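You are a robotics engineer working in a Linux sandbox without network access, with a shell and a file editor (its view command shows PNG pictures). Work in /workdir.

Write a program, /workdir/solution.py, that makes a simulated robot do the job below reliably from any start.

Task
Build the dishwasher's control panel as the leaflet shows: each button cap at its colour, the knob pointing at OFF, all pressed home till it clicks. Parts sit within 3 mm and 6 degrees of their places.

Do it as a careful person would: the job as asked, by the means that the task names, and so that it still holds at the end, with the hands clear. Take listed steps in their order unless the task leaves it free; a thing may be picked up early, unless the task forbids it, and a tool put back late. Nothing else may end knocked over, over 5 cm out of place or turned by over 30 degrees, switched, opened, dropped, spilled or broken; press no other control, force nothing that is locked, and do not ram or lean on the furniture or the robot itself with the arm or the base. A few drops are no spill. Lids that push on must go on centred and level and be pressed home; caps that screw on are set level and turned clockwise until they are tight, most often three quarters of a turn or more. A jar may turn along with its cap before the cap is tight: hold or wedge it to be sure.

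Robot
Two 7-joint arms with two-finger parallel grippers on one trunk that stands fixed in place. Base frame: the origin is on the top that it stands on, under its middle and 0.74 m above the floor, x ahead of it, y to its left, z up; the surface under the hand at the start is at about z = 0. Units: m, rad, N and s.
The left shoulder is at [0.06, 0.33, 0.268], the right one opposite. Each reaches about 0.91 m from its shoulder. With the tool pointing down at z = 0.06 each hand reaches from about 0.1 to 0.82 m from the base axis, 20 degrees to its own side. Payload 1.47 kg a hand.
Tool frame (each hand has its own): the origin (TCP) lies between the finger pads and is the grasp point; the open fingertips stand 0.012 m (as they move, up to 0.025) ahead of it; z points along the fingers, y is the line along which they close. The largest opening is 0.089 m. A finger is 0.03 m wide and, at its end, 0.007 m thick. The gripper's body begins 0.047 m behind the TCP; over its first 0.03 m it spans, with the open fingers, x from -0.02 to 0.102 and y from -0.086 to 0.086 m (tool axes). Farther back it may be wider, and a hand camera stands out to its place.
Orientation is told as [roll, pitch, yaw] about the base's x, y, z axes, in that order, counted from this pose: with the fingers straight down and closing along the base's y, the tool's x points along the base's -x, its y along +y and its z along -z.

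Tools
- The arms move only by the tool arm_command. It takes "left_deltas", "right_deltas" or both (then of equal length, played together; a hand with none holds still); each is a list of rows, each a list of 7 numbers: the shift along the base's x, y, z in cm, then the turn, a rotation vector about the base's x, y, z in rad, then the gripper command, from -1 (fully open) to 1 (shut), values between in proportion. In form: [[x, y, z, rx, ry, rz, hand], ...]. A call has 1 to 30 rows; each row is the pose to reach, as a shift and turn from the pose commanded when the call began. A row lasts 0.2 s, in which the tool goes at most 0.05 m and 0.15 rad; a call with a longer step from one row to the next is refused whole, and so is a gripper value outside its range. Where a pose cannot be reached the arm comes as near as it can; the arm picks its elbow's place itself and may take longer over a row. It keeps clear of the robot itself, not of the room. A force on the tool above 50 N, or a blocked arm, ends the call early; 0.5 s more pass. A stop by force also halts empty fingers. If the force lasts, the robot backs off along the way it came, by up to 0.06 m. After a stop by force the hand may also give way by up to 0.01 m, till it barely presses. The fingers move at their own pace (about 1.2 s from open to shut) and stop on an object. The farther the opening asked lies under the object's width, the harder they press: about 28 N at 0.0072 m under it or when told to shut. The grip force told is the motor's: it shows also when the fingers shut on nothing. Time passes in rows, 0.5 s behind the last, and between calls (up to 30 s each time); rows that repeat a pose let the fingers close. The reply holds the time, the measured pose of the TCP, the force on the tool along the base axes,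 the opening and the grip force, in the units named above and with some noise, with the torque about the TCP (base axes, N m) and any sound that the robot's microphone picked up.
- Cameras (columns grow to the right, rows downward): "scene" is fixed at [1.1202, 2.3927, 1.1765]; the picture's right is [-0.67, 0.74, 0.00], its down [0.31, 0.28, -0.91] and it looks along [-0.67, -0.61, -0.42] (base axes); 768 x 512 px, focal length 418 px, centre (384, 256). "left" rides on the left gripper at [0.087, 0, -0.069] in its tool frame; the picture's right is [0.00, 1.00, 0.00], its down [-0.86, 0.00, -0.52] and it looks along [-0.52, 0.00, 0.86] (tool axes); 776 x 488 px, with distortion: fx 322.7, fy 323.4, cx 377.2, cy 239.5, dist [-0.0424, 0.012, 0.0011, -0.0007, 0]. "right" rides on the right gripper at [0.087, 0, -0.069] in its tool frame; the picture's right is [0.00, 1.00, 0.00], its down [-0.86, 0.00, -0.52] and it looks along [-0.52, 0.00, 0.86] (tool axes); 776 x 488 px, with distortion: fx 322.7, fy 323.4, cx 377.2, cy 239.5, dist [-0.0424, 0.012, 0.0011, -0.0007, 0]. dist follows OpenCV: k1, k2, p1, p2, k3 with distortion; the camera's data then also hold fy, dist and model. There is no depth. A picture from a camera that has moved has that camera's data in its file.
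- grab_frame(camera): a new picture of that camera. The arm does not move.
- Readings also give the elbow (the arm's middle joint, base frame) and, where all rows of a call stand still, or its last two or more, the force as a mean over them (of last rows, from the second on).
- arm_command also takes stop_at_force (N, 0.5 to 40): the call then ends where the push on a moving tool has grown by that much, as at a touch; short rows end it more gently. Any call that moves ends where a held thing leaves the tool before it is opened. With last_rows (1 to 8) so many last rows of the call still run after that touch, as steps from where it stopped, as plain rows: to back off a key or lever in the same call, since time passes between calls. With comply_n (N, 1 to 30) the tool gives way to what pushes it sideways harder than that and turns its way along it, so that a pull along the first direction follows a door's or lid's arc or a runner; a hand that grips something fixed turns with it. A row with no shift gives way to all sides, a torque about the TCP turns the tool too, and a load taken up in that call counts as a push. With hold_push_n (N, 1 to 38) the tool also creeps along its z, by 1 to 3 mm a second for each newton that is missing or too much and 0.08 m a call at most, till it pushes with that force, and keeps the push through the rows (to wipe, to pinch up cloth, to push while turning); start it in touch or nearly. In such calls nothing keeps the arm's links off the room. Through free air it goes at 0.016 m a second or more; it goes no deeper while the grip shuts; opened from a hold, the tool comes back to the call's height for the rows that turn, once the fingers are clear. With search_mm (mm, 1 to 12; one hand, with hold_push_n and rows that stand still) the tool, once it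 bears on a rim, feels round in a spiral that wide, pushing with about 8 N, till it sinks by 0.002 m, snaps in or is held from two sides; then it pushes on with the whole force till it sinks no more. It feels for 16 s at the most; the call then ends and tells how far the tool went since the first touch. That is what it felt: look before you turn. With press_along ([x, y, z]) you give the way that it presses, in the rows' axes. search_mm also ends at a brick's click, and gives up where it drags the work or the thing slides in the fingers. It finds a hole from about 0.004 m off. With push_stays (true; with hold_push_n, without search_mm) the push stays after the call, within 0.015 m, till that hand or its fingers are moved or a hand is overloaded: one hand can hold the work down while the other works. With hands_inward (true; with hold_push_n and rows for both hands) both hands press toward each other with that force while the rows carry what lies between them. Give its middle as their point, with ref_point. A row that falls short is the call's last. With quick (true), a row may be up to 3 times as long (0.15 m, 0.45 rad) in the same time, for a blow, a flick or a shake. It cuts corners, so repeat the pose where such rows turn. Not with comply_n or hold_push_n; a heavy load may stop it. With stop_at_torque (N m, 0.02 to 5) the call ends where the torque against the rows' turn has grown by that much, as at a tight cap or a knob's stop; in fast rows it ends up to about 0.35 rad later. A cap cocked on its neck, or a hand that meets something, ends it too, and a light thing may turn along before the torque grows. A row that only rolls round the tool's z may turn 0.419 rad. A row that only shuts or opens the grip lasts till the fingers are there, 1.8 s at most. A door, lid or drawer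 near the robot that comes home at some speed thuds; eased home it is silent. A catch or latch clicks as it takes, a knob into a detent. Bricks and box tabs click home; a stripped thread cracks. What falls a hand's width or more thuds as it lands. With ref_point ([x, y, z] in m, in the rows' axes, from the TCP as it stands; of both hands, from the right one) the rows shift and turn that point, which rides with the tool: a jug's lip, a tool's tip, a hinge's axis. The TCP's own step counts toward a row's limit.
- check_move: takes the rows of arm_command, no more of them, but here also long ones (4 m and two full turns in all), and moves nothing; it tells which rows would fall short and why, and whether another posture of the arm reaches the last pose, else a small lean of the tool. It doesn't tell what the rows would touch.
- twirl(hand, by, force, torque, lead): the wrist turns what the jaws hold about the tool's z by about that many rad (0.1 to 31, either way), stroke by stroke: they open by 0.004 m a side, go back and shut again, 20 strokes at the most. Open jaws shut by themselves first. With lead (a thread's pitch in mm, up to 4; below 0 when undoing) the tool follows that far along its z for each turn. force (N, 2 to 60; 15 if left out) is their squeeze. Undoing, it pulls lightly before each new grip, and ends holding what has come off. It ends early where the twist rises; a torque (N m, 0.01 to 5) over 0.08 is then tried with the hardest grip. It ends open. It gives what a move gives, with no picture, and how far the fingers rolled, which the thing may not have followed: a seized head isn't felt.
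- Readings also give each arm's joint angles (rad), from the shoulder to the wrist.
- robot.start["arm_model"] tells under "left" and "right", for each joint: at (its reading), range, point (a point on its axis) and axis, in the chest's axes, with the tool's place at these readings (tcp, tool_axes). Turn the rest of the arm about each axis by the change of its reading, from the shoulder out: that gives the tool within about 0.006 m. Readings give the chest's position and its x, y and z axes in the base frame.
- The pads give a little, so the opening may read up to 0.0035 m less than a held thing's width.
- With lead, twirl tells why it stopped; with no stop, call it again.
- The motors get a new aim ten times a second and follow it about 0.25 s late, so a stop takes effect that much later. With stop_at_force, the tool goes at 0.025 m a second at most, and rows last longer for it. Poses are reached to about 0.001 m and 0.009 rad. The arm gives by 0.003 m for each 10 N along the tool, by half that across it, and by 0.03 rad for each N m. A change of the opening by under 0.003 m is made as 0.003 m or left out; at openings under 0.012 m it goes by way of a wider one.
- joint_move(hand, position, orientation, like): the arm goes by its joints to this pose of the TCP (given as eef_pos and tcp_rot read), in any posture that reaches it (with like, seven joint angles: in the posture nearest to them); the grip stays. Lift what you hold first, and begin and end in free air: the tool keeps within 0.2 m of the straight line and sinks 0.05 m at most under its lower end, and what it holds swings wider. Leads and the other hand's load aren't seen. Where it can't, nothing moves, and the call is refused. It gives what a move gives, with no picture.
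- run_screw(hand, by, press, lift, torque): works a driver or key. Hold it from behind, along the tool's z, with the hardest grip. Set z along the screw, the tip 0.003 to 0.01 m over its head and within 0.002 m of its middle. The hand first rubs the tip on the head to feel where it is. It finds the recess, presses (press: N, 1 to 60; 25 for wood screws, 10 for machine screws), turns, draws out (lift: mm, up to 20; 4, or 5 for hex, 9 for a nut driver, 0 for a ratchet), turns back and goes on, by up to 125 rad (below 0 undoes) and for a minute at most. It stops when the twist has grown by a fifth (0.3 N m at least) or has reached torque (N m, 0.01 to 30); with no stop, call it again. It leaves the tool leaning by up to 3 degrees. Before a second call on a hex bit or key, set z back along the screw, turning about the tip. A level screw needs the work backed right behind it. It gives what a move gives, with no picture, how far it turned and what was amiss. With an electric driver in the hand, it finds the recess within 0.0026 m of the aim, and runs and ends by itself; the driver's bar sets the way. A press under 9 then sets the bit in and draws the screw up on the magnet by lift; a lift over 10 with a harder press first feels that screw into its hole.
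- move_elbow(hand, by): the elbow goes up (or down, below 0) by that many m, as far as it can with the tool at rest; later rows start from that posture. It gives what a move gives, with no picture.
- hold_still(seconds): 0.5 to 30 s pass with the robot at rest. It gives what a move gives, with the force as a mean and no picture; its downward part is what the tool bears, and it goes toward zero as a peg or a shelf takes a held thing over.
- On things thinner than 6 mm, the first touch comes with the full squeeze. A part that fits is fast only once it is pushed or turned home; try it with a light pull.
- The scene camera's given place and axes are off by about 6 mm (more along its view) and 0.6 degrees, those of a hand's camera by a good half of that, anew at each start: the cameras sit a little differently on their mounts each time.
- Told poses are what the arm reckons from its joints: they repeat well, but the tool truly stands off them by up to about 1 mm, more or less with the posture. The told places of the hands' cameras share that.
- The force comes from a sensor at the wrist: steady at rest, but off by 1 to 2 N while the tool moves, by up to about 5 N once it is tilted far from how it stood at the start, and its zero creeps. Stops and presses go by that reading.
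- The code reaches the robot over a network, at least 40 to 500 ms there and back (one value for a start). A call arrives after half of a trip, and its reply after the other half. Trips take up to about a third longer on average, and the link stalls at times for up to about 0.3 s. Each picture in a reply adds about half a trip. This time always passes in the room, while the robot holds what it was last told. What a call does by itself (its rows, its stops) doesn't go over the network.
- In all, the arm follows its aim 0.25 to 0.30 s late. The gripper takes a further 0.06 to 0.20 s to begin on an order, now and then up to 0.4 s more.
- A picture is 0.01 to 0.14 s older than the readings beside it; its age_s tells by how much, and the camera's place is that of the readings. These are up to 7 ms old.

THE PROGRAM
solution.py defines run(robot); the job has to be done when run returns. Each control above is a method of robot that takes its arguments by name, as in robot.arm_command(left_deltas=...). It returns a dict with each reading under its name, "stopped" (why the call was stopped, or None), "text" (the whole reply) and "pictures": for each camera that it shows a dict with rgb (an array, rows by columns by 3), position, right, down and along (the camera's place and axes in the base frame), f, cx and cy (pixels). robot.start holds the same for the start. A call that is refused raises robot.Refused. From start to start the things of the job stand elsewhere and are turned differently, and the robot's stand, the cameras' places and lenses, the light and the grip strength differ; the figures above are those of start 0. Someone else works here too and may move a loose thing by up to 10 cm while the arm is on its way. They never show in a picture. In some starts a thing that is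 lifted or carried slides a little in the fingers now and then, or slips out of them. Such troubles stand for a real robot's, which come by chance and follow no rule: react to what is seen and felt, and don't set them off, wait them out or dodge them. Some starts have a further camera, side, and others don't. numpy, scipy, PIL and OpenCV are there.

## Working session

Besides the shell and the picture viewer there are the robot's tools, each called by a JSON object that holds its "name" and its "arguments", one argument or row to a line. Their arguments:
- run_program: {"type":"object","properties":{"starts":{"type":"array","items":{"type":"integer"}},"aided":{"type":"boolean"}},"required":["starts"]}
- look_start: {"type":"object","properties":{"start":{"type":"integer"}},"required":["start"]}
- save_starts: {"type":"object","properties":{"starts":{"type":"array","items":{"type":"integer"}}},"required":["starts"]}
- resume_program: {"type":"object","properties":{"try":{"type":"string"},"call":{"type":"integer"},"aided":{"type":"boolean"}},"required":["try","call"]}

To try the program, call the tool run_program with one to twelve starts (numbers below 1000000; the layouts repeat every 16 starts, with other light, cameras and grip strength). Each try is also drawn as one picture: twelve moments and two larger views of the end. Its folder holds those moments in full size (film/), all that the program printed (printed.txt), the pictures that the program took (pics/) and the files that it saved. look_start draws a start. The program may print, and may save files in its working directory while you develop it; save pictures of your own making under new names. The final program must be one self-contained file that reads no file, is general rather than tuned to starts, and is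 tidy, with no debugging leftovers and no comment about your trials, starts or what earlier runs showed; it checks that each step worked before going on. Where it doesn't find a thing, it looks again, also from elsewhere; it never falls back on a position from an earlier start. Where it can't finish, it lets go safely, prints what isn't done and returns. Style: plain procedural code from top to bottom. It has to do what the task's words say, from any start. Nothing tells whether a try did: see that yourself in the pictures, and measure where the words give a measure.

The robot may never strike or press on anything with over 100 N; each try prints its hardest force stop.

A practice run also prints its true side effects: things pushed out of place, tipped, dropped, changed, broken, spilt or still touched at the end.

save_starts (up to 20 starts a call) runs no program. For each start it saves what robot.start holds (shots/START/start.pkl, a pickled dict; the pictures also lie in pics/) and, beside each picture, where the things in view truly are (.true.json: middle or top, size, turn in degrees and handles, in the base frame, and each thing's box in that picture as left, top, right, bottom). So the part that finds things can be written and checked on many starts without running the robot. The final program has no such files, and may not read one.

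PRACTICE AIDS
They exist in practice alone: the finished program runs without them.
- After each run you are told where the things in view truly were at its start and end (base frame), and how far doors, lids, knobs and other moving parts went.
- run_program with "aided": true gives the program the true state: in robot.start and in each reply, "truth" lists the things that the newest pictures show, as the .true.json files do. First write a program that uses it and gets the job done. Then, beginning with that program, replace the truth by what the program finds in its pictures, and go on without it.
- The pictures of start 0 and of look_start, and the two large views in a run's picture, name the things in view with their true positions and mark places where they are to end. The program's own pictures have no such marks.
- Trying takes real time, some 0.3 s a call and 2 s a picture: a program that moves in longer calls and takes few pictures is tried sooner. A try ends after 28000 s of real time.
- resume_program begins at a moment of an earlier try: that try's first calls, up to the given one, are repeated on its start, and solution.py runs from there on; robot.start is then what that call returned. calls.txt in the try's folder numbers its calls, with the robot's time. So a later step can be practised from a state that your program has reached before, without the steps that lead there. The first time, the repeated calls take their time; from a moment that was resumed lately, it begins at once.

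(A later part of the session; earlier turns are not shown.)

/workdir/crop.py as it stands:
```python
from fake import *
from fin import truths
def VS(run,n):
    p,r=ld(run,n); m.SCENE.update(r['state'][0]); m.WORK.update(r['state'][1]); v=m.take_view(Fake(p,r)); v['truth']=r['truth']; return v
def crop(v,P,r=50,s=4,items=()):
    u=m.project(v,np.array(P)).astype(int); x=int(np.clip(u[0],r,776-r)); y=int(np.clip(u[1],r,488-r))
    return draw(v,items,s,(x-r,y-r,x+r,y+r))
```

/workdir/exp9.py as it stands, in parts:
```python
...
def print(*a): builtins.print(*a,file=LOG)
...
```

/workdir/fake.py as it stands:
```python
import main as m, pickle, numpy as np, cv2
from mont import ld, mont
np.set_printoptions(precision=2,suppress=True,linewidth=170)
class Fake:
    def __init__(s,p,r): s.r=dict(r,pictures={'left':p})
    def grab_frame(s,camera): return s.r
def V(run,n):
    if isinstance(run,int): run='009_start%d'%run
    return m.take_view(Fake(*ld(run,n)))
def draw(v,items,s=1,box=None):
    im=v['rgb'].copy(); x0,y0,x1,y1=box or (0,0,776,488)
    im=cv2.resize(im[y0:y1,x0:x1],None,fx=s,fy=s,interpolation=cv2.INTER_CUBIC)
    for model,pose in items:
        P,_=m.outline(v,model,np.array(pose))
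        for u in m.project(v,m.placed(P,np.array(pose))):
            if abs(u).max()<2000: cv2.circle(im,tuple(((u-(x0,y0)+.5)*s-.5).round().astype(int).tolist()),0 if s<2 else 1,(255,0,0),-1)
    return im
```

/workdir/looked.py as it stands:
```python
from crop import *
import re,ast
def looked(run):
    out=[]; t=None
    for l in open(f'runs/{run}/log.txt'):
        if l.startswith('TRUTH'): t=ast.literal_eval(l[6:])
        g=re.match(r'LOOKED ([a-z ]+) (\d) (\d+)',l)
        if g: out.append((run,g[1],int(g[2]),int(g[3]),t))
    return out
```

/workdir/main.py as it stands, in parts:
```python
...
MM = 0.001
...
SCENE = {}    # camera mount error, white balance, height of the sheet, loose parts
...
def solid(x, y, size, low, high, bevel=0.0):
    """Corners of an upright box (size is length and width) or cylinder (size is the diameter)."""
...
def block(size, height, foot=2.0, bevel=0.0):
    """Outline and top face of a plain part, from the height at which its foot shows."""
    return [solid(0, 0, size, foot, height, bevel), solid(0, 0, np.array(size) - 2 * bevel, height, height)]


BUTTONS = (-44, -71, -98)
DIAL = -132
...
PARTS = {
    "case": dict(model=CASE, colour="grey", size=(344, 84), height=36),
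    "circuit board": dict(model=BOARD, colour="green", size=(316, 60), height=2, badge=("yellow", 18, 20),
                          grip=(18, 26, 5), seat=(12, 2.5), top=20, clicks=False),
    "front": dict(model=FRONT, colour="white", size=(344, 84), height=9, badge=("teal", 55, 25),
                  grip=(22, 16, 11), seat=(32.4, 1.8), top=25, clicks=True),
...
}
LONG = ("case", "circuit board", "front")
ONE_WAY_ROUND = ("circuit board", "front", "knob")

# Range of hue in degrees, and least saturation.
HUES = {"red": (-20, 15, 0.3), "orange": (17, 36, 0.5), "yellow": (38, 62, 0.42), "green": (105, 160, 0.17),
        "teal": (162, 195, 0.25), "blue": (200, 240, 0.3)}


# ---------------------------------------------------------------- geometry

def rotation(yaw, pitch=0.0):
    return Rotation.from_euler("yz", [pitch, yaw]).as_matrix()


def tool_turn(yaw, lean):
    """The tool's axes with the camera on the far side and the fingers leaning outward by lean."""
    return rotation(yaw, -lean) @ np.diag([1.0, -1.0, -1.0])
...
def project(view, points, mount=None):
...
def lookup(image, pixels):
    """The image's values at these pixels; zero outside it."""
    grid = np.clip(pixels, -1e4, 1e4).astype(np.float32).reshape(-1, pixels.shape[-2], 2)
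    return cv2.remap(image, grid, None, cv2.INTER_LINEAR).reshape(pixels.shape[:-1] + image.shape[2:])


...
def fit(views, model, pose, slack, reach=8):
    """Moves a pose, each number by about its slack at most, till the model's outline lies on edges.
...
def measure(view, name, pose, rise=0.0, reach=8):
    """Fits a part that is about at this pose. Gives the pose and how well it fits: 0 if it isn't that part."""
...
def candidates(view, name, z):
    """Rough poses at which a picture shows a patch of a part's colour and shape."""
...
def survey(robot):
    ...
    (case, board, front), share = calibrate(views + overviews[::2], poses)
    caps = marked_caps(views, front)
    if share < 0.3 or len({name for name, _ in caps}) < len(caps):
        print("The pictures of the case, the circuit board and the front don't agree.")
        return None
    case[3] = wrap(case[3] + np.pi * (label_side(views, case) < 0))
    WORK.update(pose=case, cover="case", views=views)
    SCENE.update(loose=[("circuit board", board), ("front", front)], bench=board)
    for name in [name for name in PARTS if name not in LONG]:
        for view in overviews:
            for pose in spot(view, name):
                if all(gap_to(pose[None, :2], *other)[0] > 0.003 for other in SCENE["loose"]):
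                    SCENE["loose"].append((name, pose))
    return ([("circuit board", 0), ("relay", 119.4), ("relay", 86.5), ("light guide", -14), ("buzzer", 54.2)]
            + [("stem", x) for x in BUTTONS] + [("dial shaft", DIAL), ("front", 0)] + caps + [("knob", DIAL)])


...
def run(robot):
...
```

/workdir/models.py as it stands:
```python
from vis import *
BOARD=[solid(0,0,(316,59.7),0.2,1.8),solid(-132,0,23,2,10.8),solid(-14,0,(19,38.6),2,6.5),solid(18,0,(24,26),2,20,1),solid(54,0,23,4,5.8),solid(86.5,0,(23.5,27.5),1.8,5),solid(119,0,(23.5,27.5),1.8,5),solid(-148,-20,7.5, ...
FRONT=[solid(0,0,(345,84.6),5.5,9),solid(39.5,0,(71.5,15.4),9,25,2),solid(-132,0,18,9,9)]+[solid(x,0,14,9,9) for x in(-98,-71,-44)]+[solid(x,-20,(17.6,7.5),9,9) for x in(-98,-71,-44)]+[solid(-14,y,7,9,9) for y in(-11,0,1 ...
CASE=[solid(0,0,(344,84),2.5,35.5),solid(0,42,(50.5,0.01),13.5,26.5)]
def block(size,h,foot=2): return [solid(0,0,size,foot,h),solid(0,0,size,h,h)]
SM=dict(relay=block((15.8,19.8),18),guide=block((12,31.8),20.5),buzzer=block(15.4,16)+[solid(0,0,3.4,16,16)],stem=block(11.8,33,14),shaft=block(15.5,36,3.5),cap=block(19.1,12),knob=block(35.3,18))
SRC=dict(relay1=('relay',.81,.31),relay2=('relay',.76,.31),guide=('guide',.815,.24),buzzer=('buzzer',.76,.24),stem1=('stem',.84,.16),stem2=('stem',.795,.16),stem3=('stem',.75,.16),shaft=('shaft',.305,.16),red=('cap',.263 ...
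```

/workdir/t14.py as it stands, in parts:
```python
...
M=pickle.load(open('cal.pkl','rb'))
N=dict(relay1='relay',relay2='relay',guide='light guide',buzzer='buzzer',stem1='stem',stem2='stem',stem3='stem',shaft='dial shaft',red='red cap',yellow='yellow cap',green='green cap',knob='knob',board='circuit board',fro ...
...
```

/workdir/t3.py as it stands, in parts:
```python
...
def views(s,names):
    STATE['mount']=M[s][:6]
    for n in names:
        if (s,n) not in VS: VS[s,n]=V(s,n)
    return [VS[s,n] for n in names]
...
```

View /workdir/pics/m.png

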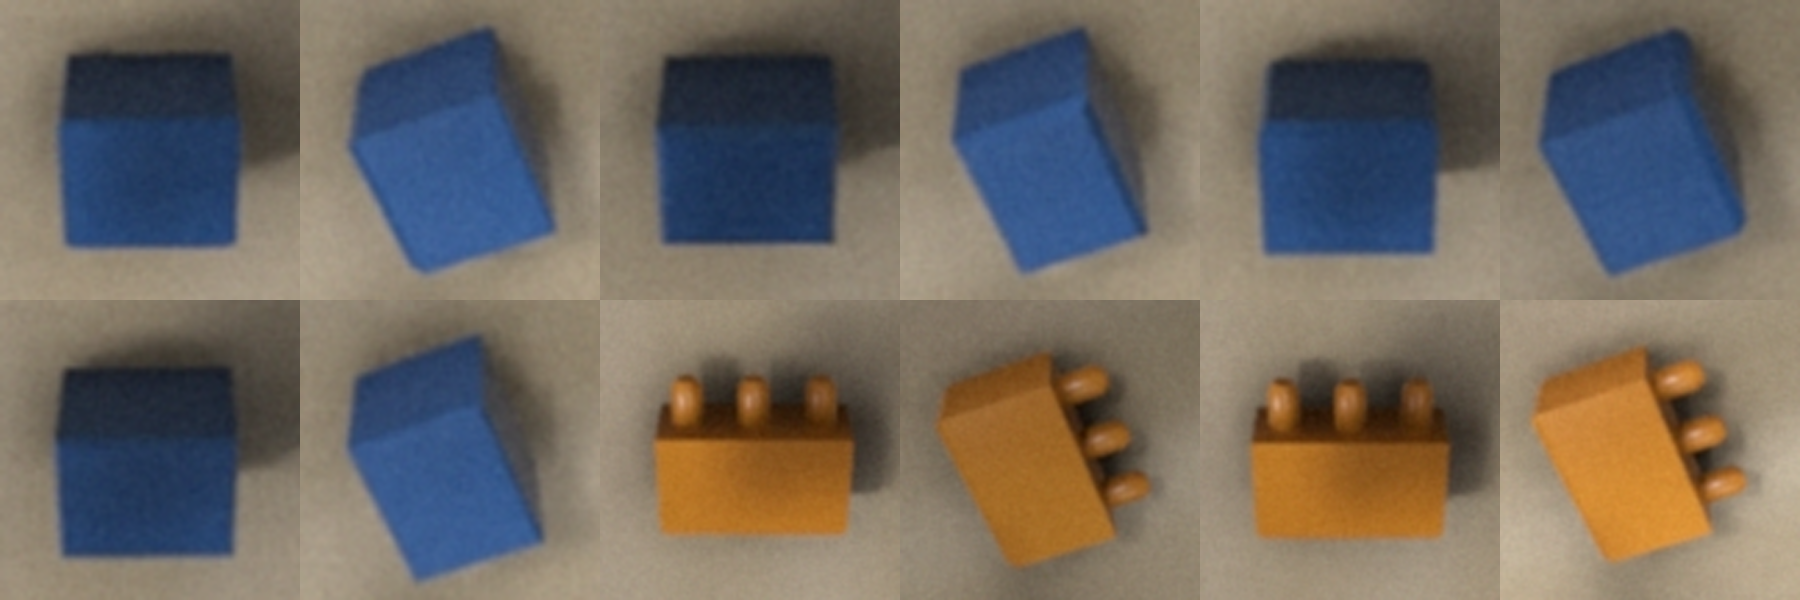

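```bash
cd /workdir; cp main.py main_v2.py
python3 - <<'E'
s=open('main.py').read()
s=s.replace('''BUTTONS = (-44, -71, -98)''','''def on_side(corners, length, level):
    """An upright solid laid down, with its top toward +x and its axis at this level."""
    return corners[:, ::-1] * (1, 1, -1) + MM * np.array([-length / 2, 0, level])


BUTTONS = (-44, -71, -98)''')
s=s.replace('''LONG = ("case", "circuit board", "front")
ONE_WAY_ROUND = ("circuit board", "front", "knob")
''','''LONG = ("case", "circuit board", "front")
SMALL = [name for name in PARTS if name not in LONG]
ONE_WAY_ROUND = ("circuit board", "front", "knob", "light guide lying")

# The other stances in which a part can come to rest. Tipped over toward its -x, it stands on its foot or its top.
for name in [name for name in SMALL if not np.ndim(PARTS[name]["size"])]:
    width, length = PARTS[name]["grip"][1], PARTS[name]["height"]
    PARTS[name + " lying"] = dict(PARTS[name], model=[on_side(solid(0, 0, width - 0.4, 0, length, 1), length, width / 2)],
                                  size=(length, width), height=width, grip=(0, width, max(2, width / 2 - 8)))
PARTS["relay lying"] = dict(PARTS["relay"], model=block((17.8, 19.8), 16), size=(18, 20), height=16, grip=(0, 20, 4))
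PARTS["relay on end"] = dict(PARTS["relay"], model=block((17.8, 15.8), 20), size=(18, 16), height=20, grip=(0, 16, 6))
PARTS["light guide lying"] = dict(PARTS["light guide"], size=(28, 32), height=12, grip=(0, 32, 2),
                                  model=[corners - (0.0037, 0, 0) for corners in block((20.5, 31.8), 12)]
                                  + [on_side(solid(0, y, 5, 20.5, 28, 1.5), 28, 6) for y in (-11, 0, 11)])
STANCES = {name: [stance for stance in PARTS if stance.startswith(name)] for name in PARTS}
''')
s=s.replace("for name in [name for name in PARTS if name not in LONG]:\n        for view in overviews","for name in SMALL:\n        for view in overviews")
open('main.py','w').write(s)
E
cat > t20.py <<'E'
from looked import *
import time
def best(views,name,near):
    out=[]
    for st in m.STANCES[name]:
        part=m.PARTS[st]; box=np.ndim(part['size'])>0
        c=[p for p in m.candidates(views[0],st,m.SCENE['sheet']) if np.linalg.norm(p[:2]-near[:2])<.015]
        if not c: out.append((0,st,0,None)); continue
        r=[]
        for yaw in np.arange(0,np.pi*(1+(st in m.ONE_WAY_ROUND)) if box else .1,np.pi/6):
            p,f=m.fit(views,part['model'],(*c[0][:3],yaw,0),(.005,.005,0,.2*box,0),8); r.append((f,st,np.degrees(p[3]),p))
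        out.append(max(r,key=lambda r:r[0]))
    return sorted(out,key=lambda r:-r[0])
if __name__=='__main__':
  for run in('014_start35','013_start36','014_start36'):
    for _,name,k,n,t in looked(run):
        vs=[VS(run,'v%d'%(n+j)) for j in(0,1)]; t0=time.time()
        o=best(vs,name,np.array(t['centre']))
        print(run[-2:],name,'tilt',t['tilt'],'|',' | '.join('%.2f %s %.0f'%(f,st[len(name):] or 'UP',y) for f,st,y,p in o),(o[0][3][:2]-t['centre'][:2])*1e3,'%.1fs'%(time.time()-t0))
E
python3 t20.py
```

```text
35 buzzer tilt 90 | 0.73  lying 1 | 0.30 UP 0 [-0.15  0.24] 0.9s
35 buzzer tilt 180 | 0.32 UP 0 | 0.32  lying 162 [0.22 0.67] 1.0s
35 buzzer tilt 90 | 0.86  lying 1 | 0.33 UP 0 [0.49 0.14] 1.0s
35 buzzer tilt 0 | 0.74 UP 0 | 0.32  lying 64 [ 0.2  -0.29] 1.0s
35 stem tilt 90 | 0.59  lying 179 | 0.02 UP 0 [0.14 0.04] 0.9s
35 stem tilt 180 | 0.65 UP 0 | 0.16  lying -0 [0.27 0.24] 0.6s
35 stem tilt 90 | 0.64  lying 177 | 0.15 UP 0 [-0.61  0.83] 0.7s
35 stem tilt 0 | 0.62 UP 0 | 0.26  lying 0 [ 0.17 -0.48] 0.9s
35 dial shaft tilt 90 | 0.48  lying -0 | 0.14 UP 0 [ 1.07 -0.53] 0.6s
35 dial shaft tilt 180 | 0.58 UP 0 | 0.16  lying 5 [ 0.48 -0.23] 0.7s
35 dial shaft tilt 90 | 0.55  lying 177 | 0.17 UP 0 [ 0.16 -0.71] 0.8s
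35 dial shaft tilt 0 | 0.54 UP 0 | 0.14  lying 0 [ 0.13 -0.53] 0.6s
35 red cap tilt 90 | 0.60  lying 4 | 0.33 UP 0 [ 1.21 -0.12] 0.6s
35 red cap tilt 180 | 0.57 UP 0 | 0.34  lying 28 [-0.01 -0.45] 0.6s
35 red cap tilt 90 | 0.79  lying 1 | 0.32 UP 0 [ 0.4  -0.32] 0.6s
35 red cap tilt 0 | 0.62 UP 0 | 0.34  lying 12 [ 0.11 -0.26] 0.6s
35 knob tilt 90 | 0.50  lying -0 | 0.21 UP 0 [ 1.11 -0.31] 0.7s
35 knob tilt 180 | 0.43 UP 0 | 0.22  lying -4 [-0.12 -0.74] 1.0s
35 knob tilt 90 | 0.26  lying 22 | 0.25 UP 0 [ 2.75 -0.27] 0.9s
35 knob tilt 0 | 0.48 UP 0 | 0.25  lying 22 [0.53 0.37] 1.0s
35 relay tilt 90 | 0.65  lying -0 | 0.36 UP -0 | 0.30  on end -0 [-0.08  0.27] 2.3s
36 relay tilt 90 | 0.49  lying -0 | 0.39 UP -1 | 0.26  on end 90 [0.61 0.57] 2.5s
36 relay tilt 180 | 0.56  lying 0 | 0.37 UP -2 | 0.32  on end 91 [0.93 0.64] 2.2s
36 relay tilt 90 | 0.63  lying 0 | 0.31 UP -1 | 0.27  on end 0 [-0.19  0.66] 1.5s
36 relay tilt 0 | 0.67 UP 0 | 0.52  lying 0 | 0.48  on end 90 [-0.46  0.67] 1.5s
36 light guide tilt 90 | 0.47  lying 0 | 0.26 UP -1 [-0.02 -0.1 ] 1.2s
36 light guide tilt 90 | 0.56  lying -0 | 0.28 UP 0 [-0.41  0.56] 1.2s
36 buzzer tilt 90 | 0.61  lying 179 | 0.36 UP 0 [-0.09  0.25] 0.6s
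36 buzzer tilt 90 | 0.59  lying 0 | 0.36 UP 0 [ 0.05 -0.2 ] 0.6s
36 buzzer tilt 180 | 0.47 UP 0 | 0.33  lying 14 [0.45 0.07] 0.6s
36 buzzer tilt 90 | 0.74  lying -1 | 0.28 UP 0 [-0.25  0.05] 0.6s
36 buzzer tilt 0 | 0.72 UP 0 | 0.28  lying 79 [-0.18 -0.04] 0.6s
36 stem tilt 90 | 0.50  lying 177 | 0.10 UP 0 [-0.39 -0.39] 0.6s
36 stem tilt 90 | 0.47  lying -4 | 0.13 UP 0 [0.04 0.43] 0.6s
36 dial shaft tilt 90 | 0.57  lying -2 | 0.19 UP 0 [-0.47 -0.03] 0.6s
36 dial shaft tilt 90 | 0.47  lying 2 | 0.17 UP 0 [-0.07  0.38] 0.6s
36 red cap tilt 0 | 0.60 UP 0 | 0.37  lying 14 [-0.45 -0.32] 0.6s
36 knob tilt 90 | 0.21  lying 150 | 0.21 UP 0 [ 4.61 -1.16] 0.6s
36 knob tilt 180 | 0.43 UP 0 | 0.20  lying 124 [-0.93  0.32] 0.6s
36 knob tilt 180 | 0.44 UP 0 | 0.20  lying 30 [-1.46  0.39] 0.6s
```

```bash
cd /workdir; cat > t21.py <<'E'
from looked import *
import glob
P=m.PARTS
P['relay lying']['model']=m.block((17.8,19.8),16,.7); P['relay on end']['model']=m.block((17.8,15.8),20,.7)
P['relay upside down']=dict(P['relay'],model=m.block((15.8,19.8),18,0,1)); m.STANCES['relay'].append('relay upside down')
def best(views,name,near,joint):
    out=[]
    for st in m.STANCES[name]:
        part=P[st]; box=np.ndim(part['size'])>0
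        model=part['model'] if np.ndim(P[name]['size']) else part['model'][:1]
        if st=='stem': model=[m.solid(0,0,12,0,33,1.2)]
        c=[p for p in m.candidates(views[0],st,m.SCENE['sheet']) if np.linalg.norm(p[:2]-near[:2])<.015]
        if not c: out.append((0,st,0,None)); continue
        r=[]
        for yaw in np.arange(0,np.pi*(1+(st in m.ONE_WAY_ROUND)) if box else .1,np.pi/6):
            p,f=m.fit(views,model,(*c[0][:3],yaw,0),(.005,.005,0,.2*box,0),8)
            if not joint: f=np.mean([m.fit([v],model,p,(.002,.002,0,.03*box,0),4)[1] for v in views])
            r.append((f,st,np.degrees(p[3]),p))
        out.append(max(r,key=lambda r:r[0]))
    return sorted(out,key=lambda r:-r[0])
def face(v,name,p):
    part=P[name]; a=np.arange(48)*np.pi/24
    pts=np.array([[(r*part['size']*np.cos(b),r*part['size']*np.sin(b),part['height']) for b in a] for r in np.linspace(0,.33,8).tolist()+[.41]])*1e-3
    t=m.lookup(v['tone'][...,0].copy(),m.project(v,pts+p[:3]))/.6
    ref=np.median(t[-1]); return t[:-1].max()-ref, ref-t[:-1].min()
for run in('014_start35','013_start36','014_start36'):
    for _,name,k,n,t in looked(run):
        if name in('stem','dial shaft'): continue
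        vs=[VS(run,'v%d'%(n+j)) for j in(0,1)]
        s=''
        for joint in(1,0):
            o=best(vs,name,np.array(t['centre']),joint); s+=' || '+' '.join('%.2f %s'%(f,st[len(name):][:4] or 'UP') for f,st,y,p in o[:3])
        if o[0][1]==name and not np.ndim(P[name]['size']): s+=str(np.array([face(v,name,o[0][3]) for v in vs]).ravel())
        print(run[-2:],name,t['tilt'],s)
from t14 import st,M,N,SRC
for p in('buzzer','knob','red','yellow','green'):
    o=[]
    for s in M:
        st(s); v=V(s,p+'_0'); q,f=m.measure(v,N[p],np.array([*SRC[p][1:],M[s][6],0,0]))
        if f>.3:o.append(face(v,N[p],q))
    print(p,np.min(o,0),np.max(o,0))
E
python3 t21.py
```

```text
35 buzzer 90  || 0.73  lyi 0.38 UP || 0.86  lyi 0.39 UP
35 buzzer 180  || 0.46 UP 0.32  lyi || 0.82 UP 0.32  lyi[0.03 0.08 0.   0.04]
35 buzzer 90  || 0.86  lyi 0.32 UP || 0.81  lyi 0.38 UP
35 buzzer 0  || 0.70 UP 0.32  lyi || 0.79 UP 0.35  lyi[0.61 0.06 0.59 0.02]
35 red cap 90  || 0.60  lyi 0.39 UP || 0.83  lyi 0.34 UP
35 red cap 180  || 0.83 UP 0.34  lyi || 0.89 UP 0.44  lyi[-0.17  0.78 -0.12  0.67]
35 red cap 90  || 0.79  lyi 0.33 UP || 0.72  lyi 0.34 UP
35 red cap 0  || 0.71 UP 0.34  lyi || 0.79 UP 0.34  lyi[0.03 0.17 0.01 0.02]
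35 knob 90  || 0.50  lyi 0.25 UP || 0.65  lyi 0.25 UP
35 knob 180  || 0.62 UP 0.22  lyi || 0.65 UP 0.26  lyi[0.04 0.85 0.06 0.67]
35 knob 90  || 0.29 UP 0.26  lyi || 0.39  lyi 0.32 UP
35 knob 0  || 0.53 UP 0.25  lyi || 0.70 UP 0.25  lyi[0.76 0.2  0.98 0.08]
35 relay 90  || 0.66  lyi 0.36  ups 0.36 UP || 0.70  lyi 0.63 UP 0.47  ups
36 relay 90  || 0.61  lyi 0.47  ups 0.39 UP || 0.75  lyi 0.54  ups 0.51  on 
36 relay 180  || 0.63  lyi 0.51  ups 0.37  on  || 0.73 UP 0.61  lyi 0.55  ups
36 relay 90  || 0.60  lyi 0.40  ups 0.31 UP || 0.68  lyi 0.53 UP 0.46  ups
36 relay 0  || 0.67 UP 0.48  ups 0.48  lyi || 0.84 UP 0.66  lyi 0.58  ups
36 light guide 90  || 0.47  lyi 0.26 UP || 0.53  lyi 0.28 UP
36 light guide 90  || 0.56  lyi 0.28 UP || 0.51  lyi 0.29 UP
36 buzzer 90  || 0.61  lyi 0.41 UP || 0.72  lyi 0.41 UP
36 buzzer 90  || 0.59  lyi 0.36 UP || 0.70  lyi 0.43 UP
36 buzzer 180  || 0.59 UP 0.33  lyi || 0.74 UP 0.33  lyi[0.01 0.1  0.06 0.08]
36 buzzer 90  || 0.74  lyi 0.37 UP || 0.77  lyi 0.26 UP
36 buzzer 0  || 0.66 UP 0.28  lyi || 0.88 UP 0.29  lyi[0.54 0.06 0.6  0.04]
36 red cap 0  || 0.62 UP 0.37  lyi || 0.73 UP 0.30  lyi[0.08 0.06 0.08 0.16]
36 knob 90  || 0.26 UP 0.21  lyi || 0.25 UP 0.23  lyi[0.08 0.29 0.66 0.27]
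36 knob 180  || 0.67 UP 0.20  lyi || 0.67 UP 0.26  lyi[0.06 0.77 0.11 0.75]
36 knob 180  || 0.56 UP 0.20  lyi || 0.57 UP 0.21  lyi[0.18 0.53 0.08 0.54]
buzzer [0.46 0.06] [0.72 0.22]
knob [0.68 0.08] [0.83 0.18]
red [0.05 0.14] [0.14 0.2 ]
yellow [0.02 0.17] [0.06 0.25]
green [0.11 0.13] [0.21 0.22]
```

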